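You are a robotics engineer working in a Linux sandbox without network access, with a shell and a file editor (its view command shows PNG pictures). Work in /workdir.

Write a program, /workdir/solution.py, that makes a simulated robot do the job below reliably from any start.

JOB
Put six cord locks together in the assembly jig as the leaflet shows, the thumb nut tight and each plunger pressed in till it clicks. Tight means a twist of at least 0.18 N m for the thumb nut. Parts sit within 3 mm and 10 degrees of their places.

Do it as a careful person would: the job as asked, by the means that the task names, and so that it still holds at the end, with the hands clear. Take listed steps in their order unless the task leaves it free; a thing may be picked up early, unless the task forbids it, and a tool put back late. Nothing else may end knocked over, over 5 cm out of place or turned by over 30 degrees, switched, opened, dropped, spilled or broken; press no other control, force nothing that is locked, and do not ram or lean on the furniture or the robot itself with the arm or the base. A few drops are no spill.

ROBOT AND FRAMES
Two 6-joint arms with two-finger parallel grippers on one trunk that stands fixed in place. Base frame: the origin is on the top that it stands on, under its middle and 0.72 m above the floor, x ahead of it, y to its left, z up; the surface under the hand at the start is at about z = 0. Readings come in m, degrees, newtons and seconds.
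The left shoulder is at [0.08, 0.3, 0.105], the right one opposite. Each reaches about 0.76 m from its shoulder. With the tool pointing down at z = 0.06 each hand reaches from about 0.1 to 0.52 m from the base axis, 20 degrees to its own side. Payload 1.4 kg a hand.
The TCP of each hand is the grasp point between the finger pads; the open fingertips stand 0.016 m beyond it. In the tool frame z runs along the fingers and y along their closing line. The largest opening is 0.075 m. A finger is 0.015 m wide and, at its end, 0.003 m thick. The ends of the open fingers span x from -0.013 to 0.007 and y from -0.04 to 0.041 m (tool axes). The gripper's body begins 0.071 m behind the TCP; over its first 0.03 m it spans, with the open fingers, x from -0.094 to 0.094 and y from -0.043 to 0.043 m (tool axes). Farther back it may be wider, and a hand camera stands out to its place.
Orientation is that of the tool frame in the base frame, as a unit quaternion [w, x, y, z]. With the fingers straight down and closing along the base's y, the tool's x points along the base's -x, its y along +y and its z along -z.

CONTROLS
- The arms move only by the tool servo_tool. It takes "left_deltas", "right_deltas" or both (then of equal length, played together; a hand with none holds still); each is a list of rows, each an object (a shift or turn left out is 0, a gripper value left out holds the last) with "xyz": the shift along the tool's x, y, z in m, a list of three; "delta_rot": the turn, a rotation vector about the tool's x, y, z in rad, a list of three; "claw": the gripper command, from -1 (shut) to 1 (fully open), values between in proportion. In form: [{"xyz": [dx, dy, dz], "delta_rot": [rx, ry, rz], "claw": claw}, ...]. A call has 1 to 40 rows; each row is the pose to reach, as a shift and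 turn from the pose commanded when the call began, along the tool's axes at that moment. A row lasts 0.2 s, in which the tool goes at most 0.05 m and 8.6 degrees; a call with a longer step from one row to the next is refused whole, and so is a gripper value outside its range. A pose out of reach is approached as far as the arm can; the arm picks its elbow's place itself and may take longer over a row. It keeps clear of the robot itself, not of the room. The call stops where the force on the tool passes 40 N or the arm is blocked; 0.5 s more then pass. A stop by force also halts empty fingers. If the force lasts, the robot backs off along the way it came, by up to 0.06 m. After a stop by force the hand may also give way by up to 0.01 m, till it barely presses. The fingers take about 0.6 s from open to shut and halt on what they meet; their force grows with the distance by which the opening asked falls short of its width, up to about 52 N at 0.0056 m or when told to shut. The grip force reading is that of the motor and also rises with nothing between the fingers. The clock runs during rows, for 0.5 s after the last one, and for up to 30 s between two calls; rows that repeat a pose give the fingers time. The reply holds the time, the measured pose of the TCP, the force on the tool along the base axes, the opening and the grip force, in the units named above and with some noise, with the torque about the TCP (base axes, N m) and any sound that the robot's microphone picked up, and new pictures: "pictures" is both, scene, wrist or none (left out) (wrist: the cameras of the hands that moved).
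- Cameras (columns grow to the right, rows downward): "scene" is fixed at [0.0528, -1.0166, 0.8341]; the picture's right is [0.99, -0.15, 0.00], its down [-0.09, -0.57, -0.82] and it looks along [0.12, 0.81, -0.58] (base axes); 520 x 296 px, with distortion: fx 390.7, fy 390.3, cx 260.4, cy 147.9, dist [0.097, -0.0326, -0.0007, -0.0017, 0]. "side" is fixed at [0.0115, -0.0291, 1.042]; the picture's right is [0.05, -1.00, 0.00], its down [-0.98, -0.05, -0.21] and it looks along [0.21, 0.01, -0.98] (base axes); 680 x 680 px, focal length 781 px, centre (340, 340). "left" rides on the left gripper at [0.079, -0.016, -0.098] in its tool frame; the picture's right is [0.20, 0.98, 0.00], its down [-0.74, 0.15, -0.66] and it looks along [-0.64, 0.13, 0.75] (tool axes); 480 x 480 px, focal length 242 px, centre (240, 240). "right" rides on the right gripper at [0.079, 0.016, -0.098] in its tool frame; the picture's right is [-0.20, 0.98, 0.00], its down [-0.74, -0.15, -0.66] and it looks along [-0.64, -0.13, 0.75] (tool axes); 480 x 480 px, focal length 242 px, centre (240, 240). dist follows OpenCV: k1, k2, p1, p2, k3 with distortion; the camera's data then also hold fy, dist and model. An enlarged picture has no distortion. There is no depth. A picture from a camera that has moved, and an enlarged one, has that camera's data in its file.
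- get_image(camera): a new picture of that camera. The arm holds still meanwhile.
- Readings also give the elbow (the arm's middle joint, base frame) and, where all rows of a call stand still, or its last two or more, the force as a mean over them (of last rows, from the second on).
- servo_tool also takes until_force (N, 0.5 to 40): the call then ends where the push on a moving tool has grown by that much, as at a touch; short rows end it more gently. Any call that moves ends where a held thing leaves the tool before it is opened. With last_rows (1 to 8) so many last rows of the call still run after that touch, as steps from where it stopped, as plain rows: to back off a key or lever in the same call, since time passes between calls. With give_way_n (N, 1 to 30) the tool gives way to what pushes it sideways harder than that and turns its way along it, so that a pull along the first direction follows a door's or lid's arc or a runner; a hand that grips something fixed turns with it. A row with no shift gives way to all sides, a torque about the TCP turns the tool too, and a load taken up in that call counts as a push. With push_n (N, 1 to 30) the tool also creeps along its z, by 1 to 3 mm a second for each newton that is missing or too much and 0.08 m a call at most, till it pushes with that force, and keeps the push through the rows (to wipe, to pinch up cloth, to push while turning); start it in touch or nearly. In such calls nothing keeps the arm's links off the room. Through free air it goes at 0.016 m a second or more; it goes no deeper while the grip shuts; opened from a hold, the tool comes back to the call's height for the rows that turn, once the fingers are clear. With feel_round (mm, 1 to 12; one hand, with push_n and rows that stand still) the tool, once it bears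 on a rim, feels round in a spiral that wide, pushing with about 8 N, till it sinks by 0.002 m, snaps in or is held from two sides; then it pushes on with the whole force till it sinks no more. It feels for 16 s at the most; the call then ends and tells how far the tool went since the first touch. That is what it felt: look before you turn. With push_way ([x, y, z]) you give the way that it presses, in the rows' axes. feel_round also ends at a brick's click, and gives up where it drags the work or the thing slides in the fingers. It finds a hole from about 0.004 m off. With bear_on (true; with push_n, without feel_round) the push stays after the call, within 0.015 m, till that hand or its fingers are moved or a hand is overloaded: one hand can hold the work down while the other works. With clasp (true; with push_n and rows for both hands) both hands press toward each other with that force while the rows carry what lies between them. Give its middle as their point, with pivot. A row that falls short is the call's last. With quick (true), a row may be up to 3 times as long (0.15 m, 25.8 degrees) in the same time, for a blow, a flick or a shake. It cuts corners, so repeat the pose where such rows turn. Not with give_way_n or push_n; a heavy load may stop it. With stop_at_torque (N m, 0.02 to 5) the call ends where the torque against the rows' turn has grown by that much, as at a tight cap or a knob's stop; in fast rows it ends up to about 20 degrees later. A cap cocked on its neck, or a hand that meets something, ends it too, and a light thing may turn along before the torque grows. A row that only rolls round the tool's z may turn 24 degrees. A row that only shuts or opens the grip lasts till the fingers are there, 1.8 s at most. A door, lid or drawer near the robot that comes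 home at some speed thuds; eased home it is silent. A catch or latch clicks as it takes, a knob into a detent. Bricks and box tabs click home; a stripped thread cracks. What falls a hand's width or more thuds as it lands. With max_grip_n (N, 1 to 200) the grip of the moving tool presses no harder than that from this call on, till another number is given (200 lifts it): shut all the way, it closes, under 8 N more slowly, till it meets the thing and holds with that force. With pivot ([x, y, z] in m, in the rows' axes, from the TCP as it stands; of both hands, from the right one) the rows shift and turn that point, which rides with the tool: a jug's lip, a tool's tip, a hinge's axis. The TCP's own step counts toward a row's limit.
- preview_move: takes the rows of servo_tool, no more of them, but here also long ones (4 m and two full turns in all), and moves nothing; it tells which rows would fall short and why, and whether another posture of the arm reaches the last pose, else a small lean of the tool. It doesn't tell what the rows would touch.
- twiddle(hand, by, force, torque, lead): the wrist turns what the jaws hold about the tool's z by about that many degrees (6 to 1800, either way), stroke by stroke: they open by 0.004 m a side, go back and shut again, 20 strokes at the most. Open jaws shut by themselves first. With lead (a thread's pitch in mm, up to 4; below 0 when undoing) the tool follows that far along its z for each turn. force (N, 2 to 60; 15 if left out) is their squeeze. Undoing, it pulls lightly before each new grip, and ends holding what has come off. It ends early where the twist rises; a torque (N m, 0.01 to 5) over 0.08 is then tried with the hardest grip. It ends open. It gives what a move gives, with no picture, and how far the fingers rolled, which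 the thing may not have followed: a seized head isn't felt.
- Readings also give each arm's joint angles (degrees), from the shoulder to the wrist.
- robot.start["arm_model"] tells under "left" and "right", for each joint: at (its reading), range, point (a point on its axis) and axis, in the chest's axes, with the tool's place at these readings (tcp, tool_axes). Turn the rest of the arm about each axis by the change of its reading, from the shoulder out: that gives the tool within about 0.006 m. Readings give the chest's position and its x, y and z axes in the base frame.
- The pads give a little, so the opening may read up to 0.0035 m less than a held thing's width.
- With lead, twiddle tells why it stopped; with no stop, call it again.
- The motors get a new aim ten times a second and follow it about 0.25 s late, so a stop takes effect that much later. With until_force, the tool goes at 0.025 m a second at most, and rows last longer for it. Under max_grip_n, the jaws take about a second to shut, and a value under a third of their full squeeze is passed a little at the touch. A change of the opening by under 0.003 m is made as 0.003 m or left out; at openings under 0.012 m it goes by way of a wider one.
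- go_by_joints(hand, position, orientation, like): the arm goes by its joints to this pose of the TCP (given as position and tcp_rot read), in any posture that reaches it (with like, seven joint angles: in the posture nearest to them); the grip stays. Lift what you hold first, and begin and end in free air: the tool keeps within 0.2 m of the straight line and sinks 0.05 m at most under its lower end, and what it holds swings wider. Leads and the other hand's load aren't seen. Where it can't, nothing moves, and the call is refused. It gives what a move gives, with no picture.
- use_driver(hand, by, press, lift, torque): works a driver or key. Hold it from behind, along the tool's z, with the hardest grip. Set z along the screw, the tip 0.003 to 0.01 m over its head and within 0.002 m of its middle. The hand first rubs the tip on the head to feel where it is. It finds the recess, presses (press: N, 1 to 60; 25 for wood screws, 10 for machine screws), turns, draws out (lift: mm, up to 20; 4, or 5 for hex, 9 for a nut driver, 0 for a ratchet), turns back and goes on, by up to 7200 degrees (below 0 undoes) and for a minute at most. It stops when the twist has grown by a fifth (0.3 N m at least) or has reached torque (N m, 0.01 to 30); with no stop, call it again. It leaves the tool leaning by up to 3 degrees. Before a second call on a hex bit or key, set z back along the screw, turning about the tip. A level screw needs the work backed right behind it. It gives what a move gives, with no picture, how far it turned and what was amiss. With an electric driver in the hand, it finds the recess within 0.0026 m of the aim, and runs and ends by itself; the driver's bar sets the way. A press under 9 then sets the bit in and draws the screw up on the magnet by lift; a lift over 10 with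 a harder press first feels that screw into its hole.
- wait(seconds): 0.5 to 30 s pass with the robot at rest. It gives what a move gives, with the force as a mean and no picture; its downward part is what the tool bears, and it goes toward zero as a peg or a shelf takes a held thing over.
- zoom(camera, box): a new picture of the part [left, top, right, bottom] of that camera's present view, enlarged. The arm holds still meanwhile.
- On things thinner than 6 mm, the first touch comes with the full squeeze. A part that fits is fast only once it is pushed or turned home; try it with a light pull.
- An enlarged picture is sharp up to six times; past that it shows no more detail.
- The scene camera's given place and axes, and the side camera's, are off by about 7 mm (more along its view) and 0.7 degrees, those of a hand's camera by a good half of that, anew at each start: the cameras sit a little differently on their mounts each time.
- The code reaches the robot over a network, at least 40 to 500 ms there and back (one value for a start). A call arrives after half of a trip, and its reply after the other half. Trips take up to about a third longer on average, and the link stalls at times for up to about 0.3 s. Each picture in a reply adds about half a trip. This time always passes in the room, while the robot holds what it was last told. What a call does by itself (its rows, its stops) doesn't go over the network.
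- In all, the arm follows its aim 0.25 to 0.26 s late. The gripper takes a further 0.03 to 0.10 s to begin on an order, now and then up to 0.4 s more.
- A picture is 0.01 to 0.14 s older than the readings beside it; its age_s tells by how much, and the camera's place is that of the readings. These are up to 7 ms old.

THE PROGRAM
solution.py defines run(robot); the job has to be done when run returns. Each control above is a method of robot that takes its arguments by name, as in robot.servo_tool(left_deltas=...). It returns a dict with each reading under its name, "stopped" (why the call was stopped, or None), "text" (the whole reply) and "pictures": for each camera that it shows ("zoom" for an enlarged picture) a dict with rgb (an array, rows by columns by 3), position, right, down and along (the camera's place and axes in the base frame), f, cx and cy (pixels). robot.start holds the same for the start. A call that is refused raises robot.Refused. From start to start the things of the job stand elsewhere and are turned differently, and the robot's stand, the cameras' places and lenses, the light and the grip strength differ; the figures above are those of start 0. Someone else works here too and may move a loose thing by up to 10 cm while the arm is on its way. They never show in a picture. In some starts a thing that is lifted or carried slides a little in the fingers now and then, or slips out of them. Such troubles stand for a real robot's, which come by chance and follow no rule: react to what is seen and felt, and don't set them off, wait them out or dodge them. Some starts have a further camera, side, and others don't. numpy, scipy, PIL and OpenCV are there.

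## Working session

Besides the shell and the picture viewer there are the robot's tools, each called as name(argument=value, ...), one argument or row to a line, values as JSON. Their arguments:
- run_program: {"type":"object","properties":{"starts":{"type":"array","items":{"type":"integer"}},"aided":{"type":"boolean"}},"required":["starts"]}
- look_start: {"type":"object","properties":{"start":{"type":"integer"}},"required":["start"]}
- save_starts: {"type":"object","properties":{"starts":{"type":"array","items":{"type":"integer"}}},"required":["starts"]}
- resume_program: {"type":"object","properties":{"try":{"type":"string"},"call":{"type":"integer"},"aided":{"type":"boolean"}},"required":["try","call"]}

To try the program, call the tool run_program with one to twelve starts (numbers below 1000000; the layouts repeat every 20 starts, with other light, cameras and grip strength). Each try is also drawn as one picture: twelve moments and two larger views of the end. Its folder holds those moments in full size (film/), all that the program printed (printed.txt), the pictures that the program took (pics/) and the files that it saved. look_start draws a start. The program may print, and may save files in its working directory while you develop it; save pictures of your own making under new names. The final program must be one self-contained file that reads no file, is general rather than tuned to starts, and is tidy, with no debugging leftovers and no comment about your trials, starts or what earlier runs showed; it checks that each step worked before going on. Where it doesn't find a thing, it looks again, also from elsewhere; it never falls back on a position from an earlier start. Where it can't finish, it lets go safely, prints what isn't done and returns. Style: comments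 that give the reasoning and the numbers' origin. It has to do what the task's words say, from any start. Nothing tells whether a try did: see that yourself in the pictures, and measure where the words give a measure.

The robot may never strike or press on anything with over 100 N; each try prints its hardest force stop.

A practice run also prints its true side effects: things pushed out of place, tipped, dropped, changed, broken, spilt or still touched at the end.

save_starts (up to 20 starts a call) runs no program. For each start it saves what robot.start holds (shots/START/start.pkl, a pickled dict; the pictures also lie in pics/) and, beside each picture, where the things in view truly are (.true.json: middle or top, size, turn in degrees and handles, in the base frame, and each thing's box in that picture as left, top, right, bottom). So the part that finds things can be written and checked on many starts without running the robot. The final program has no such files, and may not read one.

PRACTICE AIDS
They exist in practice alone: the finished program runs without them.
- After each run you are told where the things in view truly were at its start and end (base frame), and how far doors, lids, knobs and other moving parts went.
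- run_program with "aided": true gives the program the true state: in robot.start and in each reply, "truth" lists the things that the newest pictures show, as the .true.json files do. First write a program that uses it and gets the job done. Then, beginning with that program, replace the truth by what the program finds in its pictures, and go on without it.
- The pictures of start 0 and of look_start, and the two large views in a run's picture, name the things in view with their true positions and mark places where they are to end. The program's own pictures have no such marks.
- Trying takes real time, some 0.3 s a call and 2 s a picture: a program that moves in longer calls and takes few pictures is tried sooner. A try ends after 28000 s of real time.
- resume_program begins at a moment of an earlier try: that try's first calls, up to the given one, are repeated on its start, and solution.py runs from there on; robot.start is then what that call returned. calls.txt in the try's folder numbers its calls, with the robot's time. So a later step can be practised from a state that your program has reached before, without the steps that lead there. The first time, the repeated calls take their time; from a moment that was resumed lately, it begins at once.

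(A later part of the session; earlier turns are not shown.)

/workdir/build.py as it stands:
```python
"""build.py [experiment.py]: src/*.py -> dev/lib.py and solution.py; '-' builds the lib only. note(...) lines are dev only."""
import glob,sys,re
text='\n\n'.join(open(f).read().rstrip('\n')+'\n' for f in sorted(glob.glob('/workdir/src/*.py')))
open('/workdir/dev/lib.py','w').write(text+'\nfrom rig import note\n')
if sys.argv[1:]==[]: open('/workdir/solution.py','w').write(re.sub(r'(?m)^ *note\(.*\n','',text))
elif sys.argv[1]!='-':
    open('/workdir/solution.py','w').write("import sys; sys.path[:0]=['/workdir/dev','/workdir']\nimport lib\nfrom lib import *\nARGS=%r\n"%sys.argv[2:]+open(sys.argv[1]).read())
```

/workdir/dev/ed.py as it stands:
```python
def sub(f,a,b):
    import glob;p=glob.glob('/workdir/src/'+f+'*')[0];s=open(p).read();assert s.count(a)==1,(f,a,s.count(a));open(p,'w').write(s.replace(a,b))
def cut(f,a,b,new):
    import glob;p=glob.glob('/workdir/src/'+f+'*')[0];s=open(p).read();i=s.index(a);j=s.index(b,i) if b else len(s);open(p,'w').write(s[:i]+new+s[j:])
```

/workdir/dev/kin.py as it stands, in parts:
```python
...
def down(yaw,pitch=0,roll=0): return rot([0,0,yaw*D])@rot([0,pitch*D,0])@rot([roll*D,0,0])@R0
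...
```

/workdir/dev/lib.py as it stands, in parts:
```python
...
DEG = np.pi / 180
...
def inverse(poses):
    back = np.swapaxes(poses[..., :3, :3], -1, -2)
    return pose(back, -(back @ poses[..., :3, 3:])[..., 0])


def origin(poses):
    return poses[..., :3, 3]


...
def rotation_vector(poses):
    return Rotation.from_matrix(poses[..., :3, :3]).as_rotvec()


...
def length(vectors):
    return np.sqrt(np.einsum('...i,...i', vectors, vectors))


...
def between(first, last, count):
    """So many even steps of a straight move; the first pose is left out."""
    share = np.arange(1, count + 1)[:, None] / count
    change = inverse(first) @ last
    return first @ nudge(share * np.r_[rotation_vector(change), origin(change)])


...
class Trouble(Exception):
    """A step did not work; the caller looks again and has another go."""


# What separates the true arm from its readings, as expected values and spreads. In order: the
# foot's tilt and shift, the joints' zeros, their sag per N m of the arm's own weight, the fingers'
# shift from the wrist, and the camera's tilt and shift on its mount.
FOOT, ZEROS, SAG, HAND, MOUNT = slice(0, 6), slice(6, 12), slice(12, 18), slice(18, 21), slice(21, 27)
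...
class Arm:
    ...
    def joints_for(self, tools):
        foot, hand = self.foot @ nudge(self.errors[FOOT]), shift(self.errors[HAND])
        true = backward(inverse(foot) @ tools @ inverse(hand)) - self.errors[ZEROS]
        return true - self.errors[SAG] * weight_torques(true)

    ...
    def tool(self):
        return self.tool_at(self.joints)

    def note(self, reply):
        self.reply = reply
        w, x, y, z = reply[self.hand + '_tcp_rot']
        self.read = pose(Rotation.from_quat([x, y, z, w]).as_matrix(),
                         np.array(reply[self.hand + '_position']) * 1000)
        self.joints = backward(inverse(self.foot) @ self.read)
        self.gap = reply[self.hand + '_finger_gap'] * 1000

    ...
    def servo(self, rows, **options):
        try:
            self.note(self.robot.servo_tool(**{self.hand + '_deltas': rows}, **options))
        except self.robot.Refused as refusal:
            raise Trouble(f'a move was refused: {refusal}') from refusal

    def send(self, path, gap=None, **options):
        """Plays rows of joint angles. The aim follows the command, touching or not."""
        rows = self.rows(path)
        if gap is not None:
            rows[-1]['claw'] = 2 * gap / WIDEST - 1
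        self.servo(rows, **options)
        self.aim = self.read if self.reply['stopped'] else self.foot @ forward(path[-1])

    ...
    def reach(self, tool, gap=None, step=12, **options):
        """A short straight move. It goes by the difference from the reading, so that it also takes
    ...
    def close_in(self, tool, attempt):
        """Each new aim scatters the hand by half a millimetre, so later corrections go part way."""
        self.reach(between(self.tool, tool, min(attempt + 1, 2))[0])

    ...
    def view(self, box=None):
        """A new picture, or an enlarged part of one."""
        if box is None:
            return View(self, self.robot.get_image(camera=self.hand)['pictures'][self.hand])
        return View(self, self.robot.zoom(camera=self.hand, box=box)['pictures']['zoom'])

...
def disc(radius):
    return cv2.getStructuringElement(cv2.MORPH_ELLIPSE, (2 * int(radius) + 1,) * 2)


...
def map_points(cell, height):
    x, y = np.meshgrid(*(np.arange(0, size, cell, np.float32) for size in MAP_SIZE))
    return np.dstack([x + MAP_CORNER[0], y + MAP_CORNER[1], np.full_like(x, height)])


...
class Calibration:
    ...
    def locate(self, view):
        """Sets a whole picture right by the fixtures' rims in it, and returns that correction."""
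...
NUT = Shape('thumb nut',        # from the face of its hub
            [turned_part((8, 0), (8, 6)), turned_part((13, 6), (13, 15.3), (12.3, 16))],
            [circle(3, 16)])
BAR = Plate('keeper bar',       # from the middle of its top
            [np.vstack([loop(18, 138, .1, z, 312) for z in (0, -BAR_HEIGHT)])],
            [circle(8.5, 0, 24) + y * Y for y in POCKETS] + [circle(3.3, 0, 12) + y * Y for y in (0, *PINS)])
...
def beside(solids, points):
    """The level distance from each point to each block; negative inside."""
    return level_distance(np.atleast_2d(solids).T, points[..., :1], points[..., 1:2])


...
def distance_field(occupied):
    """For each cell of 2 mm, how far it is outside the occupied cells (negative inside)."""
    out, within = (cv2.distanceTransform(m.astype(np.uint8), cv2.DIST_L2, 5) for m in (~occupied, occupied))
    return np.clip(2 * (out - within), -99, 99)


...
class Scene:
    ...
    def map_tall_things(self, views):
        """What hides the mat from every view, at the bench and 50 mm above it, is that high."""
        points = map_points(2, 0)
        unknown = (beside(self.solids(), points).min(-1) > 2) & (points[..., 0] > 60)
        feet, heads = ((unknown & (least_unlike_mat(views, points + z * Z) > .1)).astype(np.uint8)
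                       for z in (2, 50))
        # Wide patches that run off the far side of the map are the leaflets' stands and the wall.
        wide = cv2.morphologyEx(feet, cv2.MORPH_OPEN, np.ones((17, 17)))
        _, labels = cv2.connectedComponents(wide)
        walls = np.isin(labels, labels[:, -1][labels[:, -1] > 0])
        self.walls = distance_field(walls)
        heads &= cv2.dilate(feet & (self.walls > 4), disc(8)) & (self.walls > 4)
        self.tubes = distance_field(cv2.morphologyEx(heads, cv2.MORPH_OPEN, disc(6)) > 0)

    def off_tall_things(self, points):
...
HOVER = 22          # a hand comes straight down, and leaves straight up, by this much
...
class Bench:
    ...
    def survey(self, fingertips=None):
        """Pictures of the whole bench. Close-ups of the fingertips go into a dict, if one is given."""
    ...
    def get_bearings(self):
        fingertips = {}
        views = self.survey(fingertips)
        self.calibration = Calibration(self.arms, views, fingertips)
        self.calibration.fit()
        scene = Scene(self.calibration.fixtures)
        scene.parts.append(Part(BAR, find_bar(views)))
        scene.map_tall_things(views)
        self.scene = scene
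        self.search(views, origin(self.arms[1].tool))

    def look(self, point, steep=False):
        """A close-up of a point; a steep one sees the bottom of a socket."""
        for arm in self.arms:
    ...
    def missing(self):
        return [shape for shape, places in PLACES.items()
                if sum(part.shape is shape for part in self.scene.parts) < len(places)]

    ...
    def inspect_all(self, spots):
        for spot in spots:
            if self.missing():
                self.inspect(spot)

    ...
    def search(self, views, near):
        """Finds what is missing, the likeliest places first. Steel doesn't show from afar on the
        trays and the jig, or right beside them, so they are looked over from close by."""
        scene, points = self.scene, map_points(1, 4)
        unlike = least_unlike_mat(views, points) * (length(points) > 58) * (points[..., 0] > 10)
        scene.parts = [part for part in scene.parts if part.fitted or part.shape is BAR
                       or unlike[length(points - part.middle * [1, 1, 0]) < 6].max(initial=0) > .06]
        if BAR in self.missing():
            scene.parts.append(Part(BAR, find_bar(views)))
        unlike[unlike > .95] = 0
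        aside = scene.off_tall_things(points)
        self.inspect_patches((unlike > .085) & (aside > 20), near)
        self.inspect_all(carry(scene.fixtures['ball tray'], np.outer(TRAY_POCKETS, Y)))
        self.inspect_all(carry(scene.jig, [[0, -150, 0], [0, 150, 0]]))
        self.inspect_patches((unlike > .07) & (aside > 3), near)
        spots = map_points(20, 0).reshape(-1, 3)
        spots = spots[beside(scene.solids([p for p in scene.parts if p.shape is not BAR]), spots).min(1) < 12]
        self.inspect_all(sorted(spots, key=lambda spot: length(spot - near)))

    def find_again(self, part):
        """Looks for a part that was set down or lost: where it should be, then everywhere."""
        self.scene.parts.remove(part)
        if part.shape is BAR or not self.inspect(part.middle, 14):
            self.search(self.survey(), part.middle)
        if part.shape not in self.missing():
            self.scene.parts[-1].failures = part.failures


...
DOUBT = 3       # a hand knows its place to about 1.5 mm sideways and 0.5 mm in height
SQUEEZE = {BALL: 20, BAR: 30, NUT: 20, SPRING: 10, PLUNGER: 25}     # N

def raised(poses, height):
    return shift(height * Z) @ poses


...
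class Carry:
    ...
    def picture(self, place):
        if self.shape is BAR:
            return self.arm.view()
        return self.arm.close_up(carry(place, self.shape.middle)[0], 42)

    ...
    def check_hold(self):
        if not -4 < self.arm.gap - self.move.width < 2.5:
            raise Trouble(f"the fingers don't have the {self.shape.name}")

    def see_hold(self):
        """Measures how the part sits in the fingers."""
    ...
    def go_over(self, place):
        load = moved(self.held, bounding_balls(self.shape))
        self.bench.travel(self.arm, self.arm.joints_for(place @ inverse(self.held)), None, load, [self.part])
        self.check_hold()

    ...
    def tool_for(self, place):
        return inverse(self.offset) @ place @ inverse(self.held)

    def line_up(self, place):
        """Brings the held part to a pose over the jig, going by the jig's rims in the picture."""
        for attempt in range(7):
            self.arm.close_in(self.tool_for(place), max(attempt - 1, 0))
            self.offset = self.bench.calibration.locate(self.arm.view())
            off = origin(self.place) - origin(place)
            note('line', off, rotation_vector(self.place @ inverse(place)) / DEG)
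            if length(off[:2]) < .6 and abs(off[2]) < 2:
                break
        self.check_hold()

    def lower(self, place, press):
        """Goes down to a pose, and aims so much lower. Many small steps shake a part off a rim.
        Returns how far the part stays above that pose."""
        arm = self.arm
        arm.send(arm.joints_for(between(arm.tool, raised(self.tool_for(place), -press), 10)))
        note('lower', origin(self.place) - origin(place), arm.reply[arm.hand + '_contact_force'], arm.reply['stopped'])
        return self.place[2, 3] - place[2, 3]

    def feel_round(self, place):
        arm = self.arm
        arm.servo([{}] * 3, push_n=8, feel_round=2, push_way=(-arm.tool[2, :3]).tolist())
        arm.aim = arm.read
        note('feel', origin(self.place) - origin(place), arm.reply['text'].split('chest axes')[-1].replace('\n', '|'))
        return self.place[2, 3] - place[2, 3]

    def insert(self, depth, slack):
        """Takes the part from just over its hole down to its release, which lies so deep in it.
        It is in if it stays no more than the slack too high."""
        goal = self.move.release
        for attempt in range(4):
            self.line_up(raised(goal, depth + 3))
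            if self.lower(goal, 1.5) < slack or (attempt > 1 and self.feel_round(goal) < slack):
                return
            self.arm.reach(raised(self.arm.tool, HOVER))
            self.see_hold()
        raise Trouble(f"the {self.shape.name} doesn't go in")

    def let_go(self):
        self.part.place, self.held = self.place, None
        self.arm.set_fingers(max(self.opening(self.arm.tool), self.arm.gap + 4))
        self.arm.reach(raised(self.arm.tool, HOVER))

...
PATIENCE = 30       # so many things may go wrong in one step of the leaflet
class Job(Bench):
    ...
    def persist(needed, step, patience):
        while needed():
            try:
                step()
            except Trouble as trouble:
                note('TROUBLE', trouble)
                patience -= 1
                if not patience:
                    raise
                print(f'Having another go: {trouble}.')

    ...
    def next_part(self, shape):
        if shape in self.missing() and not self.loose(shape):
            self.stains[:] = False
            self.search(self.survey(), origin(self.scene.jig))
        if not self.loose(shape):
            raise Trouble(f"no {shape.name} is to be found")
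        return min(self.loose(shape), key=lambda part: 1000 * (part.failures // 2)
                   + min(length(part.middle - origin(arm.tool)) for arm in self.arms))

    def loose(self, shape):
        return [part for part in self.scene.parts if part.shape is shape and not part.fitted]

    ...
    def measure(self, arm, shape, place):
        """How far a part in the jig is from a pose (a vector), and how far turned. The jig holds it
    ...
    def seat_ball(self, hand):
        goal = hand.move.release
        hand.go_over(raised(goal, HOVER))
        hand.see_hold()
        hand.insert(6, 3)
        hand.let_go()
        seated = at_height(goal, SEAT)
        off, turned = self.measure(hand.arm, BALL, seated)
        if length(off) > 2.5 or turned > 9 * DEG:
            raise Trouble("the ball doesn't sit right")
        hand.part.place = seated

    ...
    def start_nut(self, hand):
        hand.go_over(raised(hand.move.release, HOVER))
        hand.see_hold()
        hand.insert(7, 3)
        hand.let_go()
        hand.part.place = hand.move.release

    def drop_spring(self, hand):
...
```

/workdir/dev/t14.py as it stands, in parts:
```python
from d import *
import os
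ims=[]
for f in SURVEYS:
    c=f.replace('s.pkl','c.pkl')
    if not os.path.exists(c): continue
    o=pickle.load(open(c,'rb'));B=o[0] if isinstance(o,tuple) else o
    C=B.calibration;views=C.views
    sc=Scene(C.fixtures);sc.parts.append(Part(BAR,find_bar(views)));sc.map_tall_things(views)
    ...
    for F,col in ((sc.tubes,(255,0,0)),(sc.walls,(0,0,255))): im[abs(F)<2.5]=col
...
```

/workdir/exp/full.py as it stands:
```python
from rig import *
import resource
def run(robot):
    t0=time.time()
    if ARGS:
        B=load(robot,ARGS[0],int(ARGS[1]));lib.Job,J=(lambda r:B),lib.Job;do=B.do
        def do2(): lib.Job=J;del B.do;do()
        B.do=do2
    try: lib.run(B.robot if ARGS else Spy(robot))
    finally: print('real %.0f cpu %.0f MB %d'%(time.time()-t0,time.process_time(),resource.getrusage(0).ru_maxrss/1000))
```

View /workdir/v/a.png

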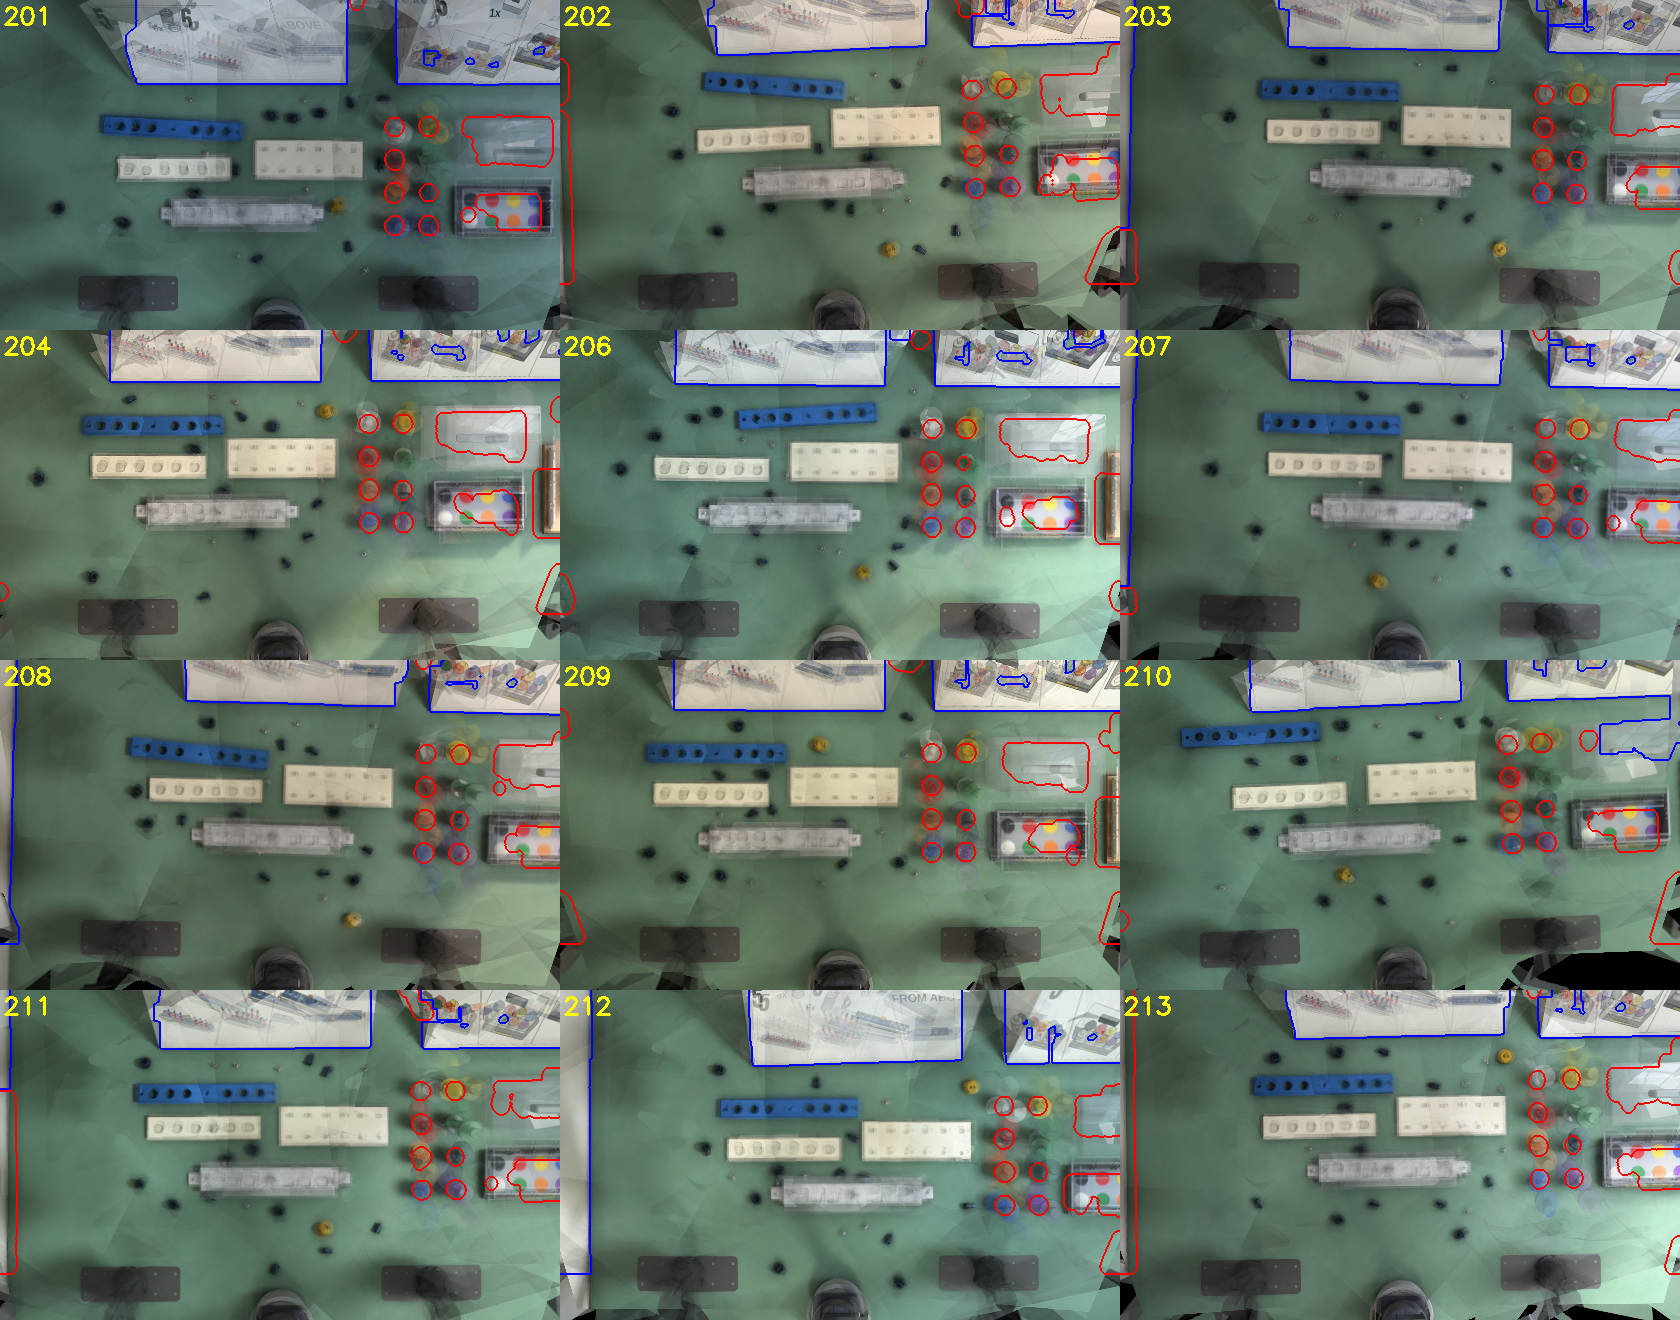

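View /workdir/v/b.png

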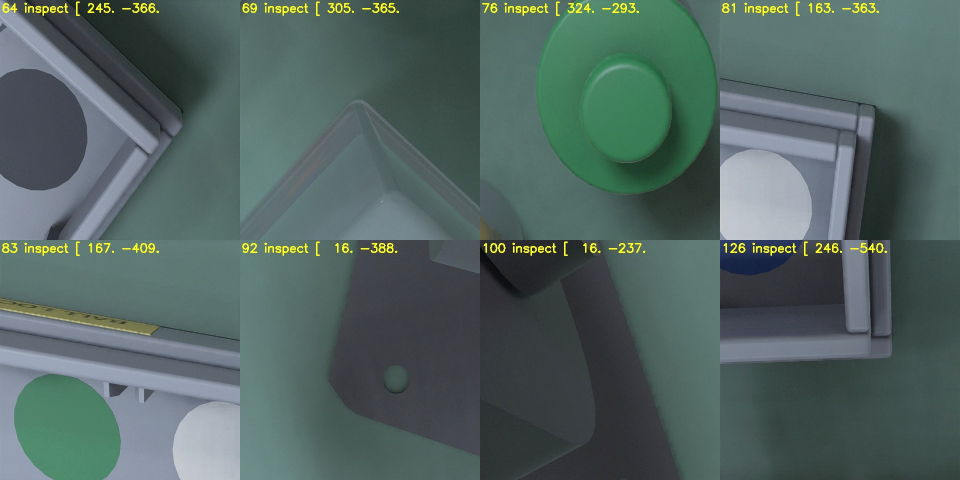

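```bash
cd /workdir && python3 - <<'E'
import sys; sys.path.insert(0,'dev')
from ed import sub,cut
sub('i_',"""        self.tubes = distance_field(cv2.morphologyEx(heads, cv2.MORPH_OPEN, disc(6)) > 0)
""","""        tall = cv2.morphologyEx(heads, cv2.MORPH_OPEN, disc(6)) | wide & (self.walls > 4)
        # Green and clear things stand among them too, so the gaps between them count as taken.
        self.tubes = distance_field(cv2.morphologyEx(tall, cv2.MORPH_CLOSE, disc(30)) > 0)
""")
sub('k_',"""        self.search(views, origin(self.arms[1].tool))
""","""        self.search(views, origin(self.arms[1].tool))
        if self.missing():      # it may have been moved meanwhile
            self.search(self.survey(), origin(scene.jig))
""")
cut('k_',"        spots = map_points(20, 0)","    def find_again",'''
    def comb(self):
        """The last resort: a new search, then close-ups all over the jig, the trays and the bar."""
        self.stains[:] = False
        self.search(self.survey(), origin(self.scene.jig))
        spots = map_points(20, 0).reshape(-1, 3)
        solids = self.scene.solids([part for part in self.scene.parts if part.shape is not BAR])
        self.inspect_all(spots[beside(solids, spots).min(1) < 12])

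''')
sub('k_','''"""Finds what is missing, the likeliest places first. Steel doesn't show from afar on the
        trays and the jig, or right beside them, so they are looked over from close by."""''','''"""Finds what is missing, the clearest patches first. Steel doesn't show from afar on pale
        things, so the tray's pockets and the jig's tabs are looked at from close by."""''')
sub('d_','''    """A step did not work; the caller looks again and has another go."""
''','''    """A step did not work; the caller looks again and has another go."""

    def __init__(self, what, gravity=1):
        super().__init__(what)
        self.gravity = gravity      # how much patience it uses up
''')
sub('m_',"""                patience -= 1
                if not patience:
""","""                patience -= trouble.gravity
                if patience <= 0:
""")
sub('m_',"""        if shape in self.missing() and not self.loose(shape):
            self.stains[:] = False
            self.search(self.survey(), origin(self.scene.jig))
        if not self.loose(shape):
            raise Trouble(f"no {shape.name} is to be found")
""","""        if not self.loose(shape):
            self.comb()
        if not self.loose(shape):
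            raise Trouble(f'no {shape.name} is to be found', PATIENCE / 2)
""")
cut('l_',"    def line_up","    def let_go",'''    def line_up(self, place):
        """Brings the held part to a pose over the jig, going by the jig's rims in the picture.
        A short last step leaves the joints as they will be on the way down."""
        self.arm.reach(self.tool_for(raised(place, 2)))
        for attempt in range(7):
            self.arm.close_in(self.tool_for(place), max(attempt - 1, 0))
            self.offset = self.bench.calibration.locate(self.arm.view())
            off = origin(self.place) - origin(place)
            note('line', off, rotation_vector(self.place @ inverse(place)) / DEG)
            if length(off[:2]) < .6 and abs(off[2]) < 2:
                break
        self.check_hold()

    def is_at(self, place, slack):
        off = origin(self.place) - origin(place)
        note('at', off, self.arm.reply[self.arm.hand + '_contact_force'], self.arm.reply['stopped'])
        return length(off[:2]) < 2 and off[2] < slack

    def insert(self, depth, slack):
        """Takes the part from just over its hole down to its release, which lies so deep in it.
        It is in if it stays no more than the slack too high."""
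        arm, goal = self.arm, self.move.release
        for attempt in range(4):
            self.line_up(raised(goal, depth + 3))
            # Many small steps shake a part off a rim; the aim lies a little too low, to press.
            arm.send(arm.joints_for(between(arm.tool, raised(self.tool_for(goal), -1.5), 10)))
            if attempt > 1 and not self.is_at(goal, slack):
                arm.servo([{}] * 3, push_n=8, feel_round=2, push_way=(-arm.tool[2, :3]).tolist())
                arm.aim = arm.read
                note('feel', arm.reply['text'].split('chest axes')[-1].replace('\\n', '|'))
            if self.shape is NUT:       # it tips in the fingers if it lands beside the stud's tip
                self.see_hold()
            if self.is_at(goal, slack):
                return
            arm.reach(raised(arm.tool, HOVER))
            self.see_hold()
        raise Trouble(f"the {self.shape.name} doesn't go in")

''')
sub('l_',"NUT: 20,","NUT: 40,")
sub('m_',"""        hand.insert(7, 3)
        hand.let_go()
        hand.part.place = hand.move.release
""","""        hand.insert(7, 2.5)
        hand.let_go()
        if length(self.measure(hand.arm, NUT, goal)[0]) > 4:
            raise Trouble("the thumb nut isn't on its stud")
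        hand.part.place = goal
""")
sub('m_',"""        hand.go_over(raised(hand.move.release, HOVER))
""","""        goal = hand.move.release
        hand.go_over(raised(goal, HOVER))
""")
E
python3 build.py exp/full.py; cd dev; python3 t14.py
```

```text
(no output)
```

View /workdir/v/a.png

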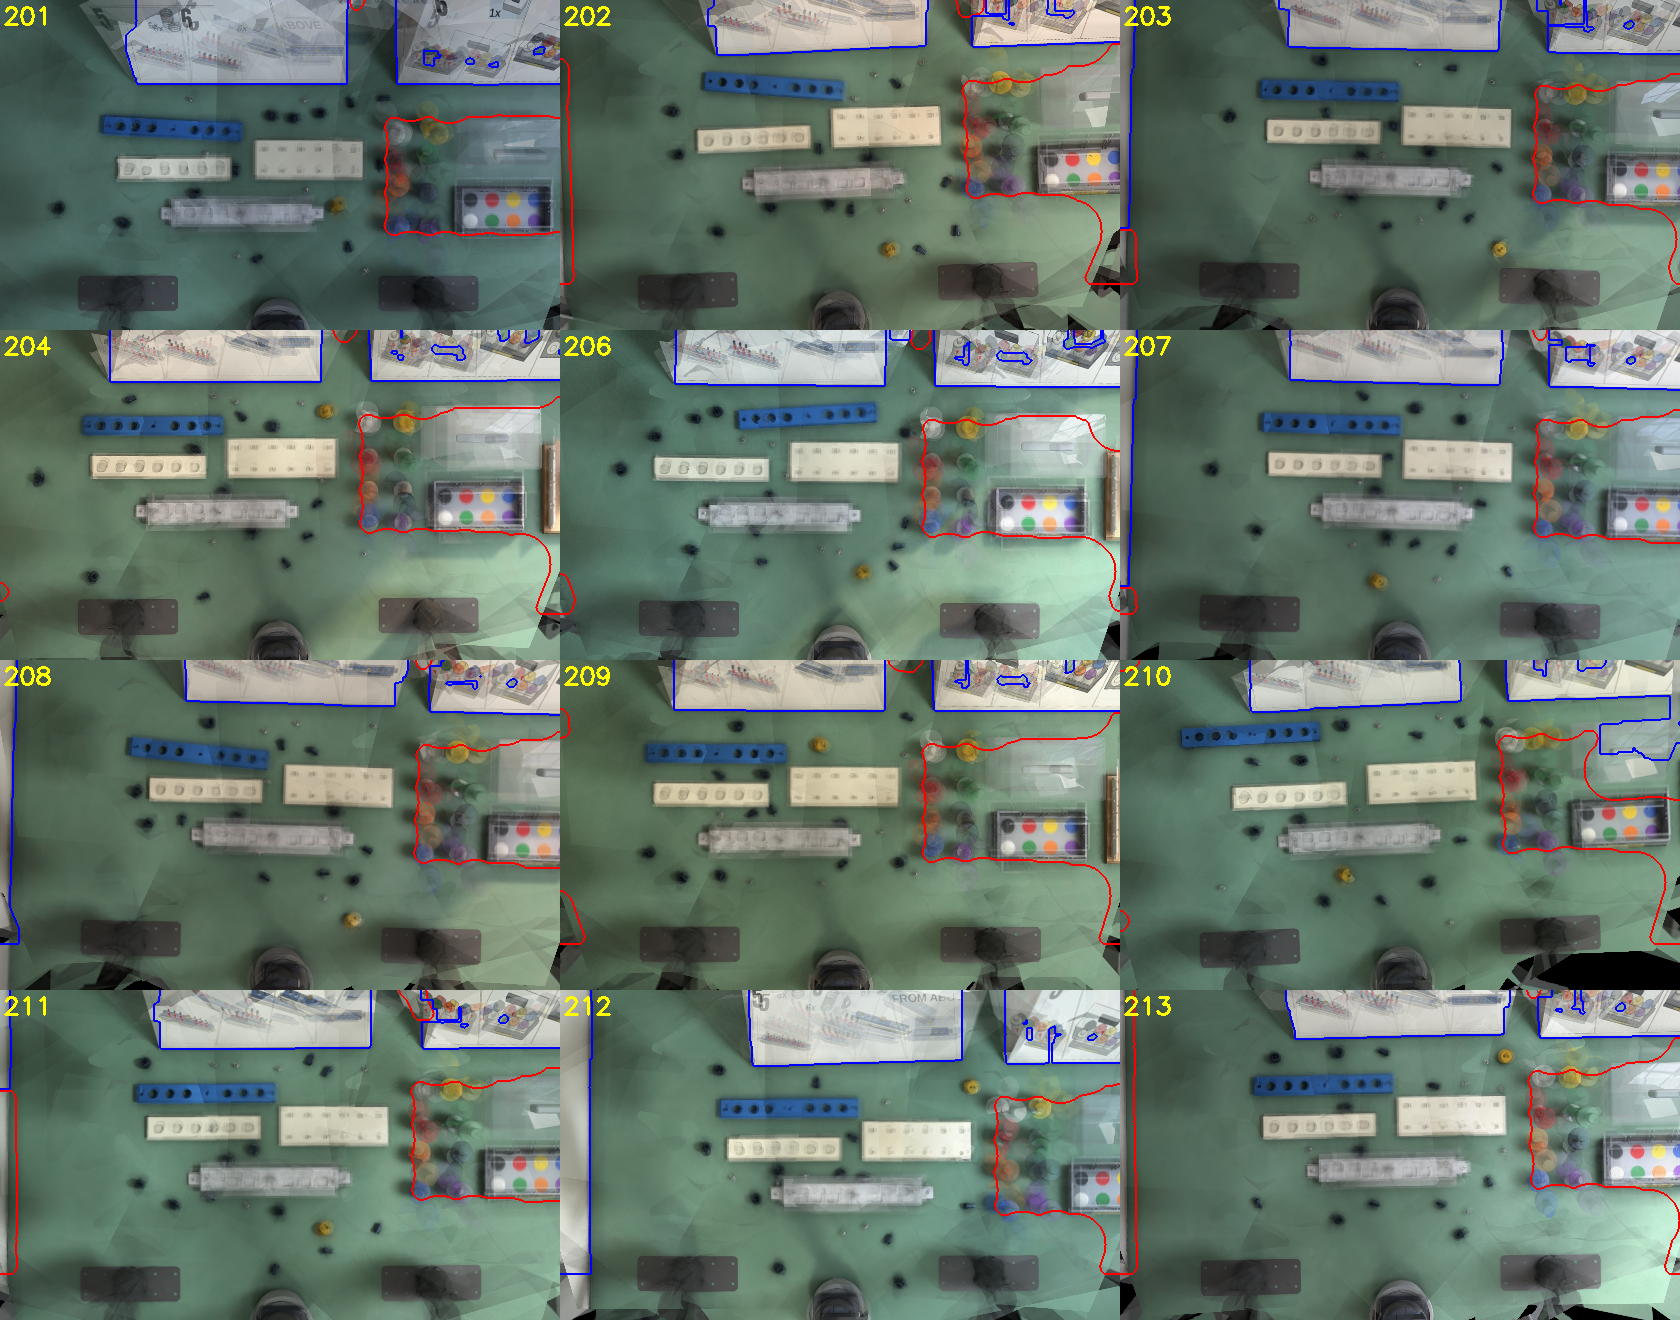

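```bash
cd /workdir && (nohup sh -c 'while true; do echo $(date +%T) $(free -m | awk "/Mem/{print \$3,\$7}") $(pgrep -fc robot_link) $(cat /sys/fs/cgroup/memory.current 2>/dev/null); sleep 20; done' > /tmp/mem.log 2>&1 &) ; free -m; cat /sys/fs/cgroup/memory.max; df -h /workdir | tail -1
```

```text
               total        used        free      shared  buff/cache   available
Mem:            3984         345        3140          13         751        3638
Swap:              0           0           0
/dev/vda        252G  5.3G   76G   7% /
cat: /sys/fs/cgroup/memory.max: No such file or directory
```

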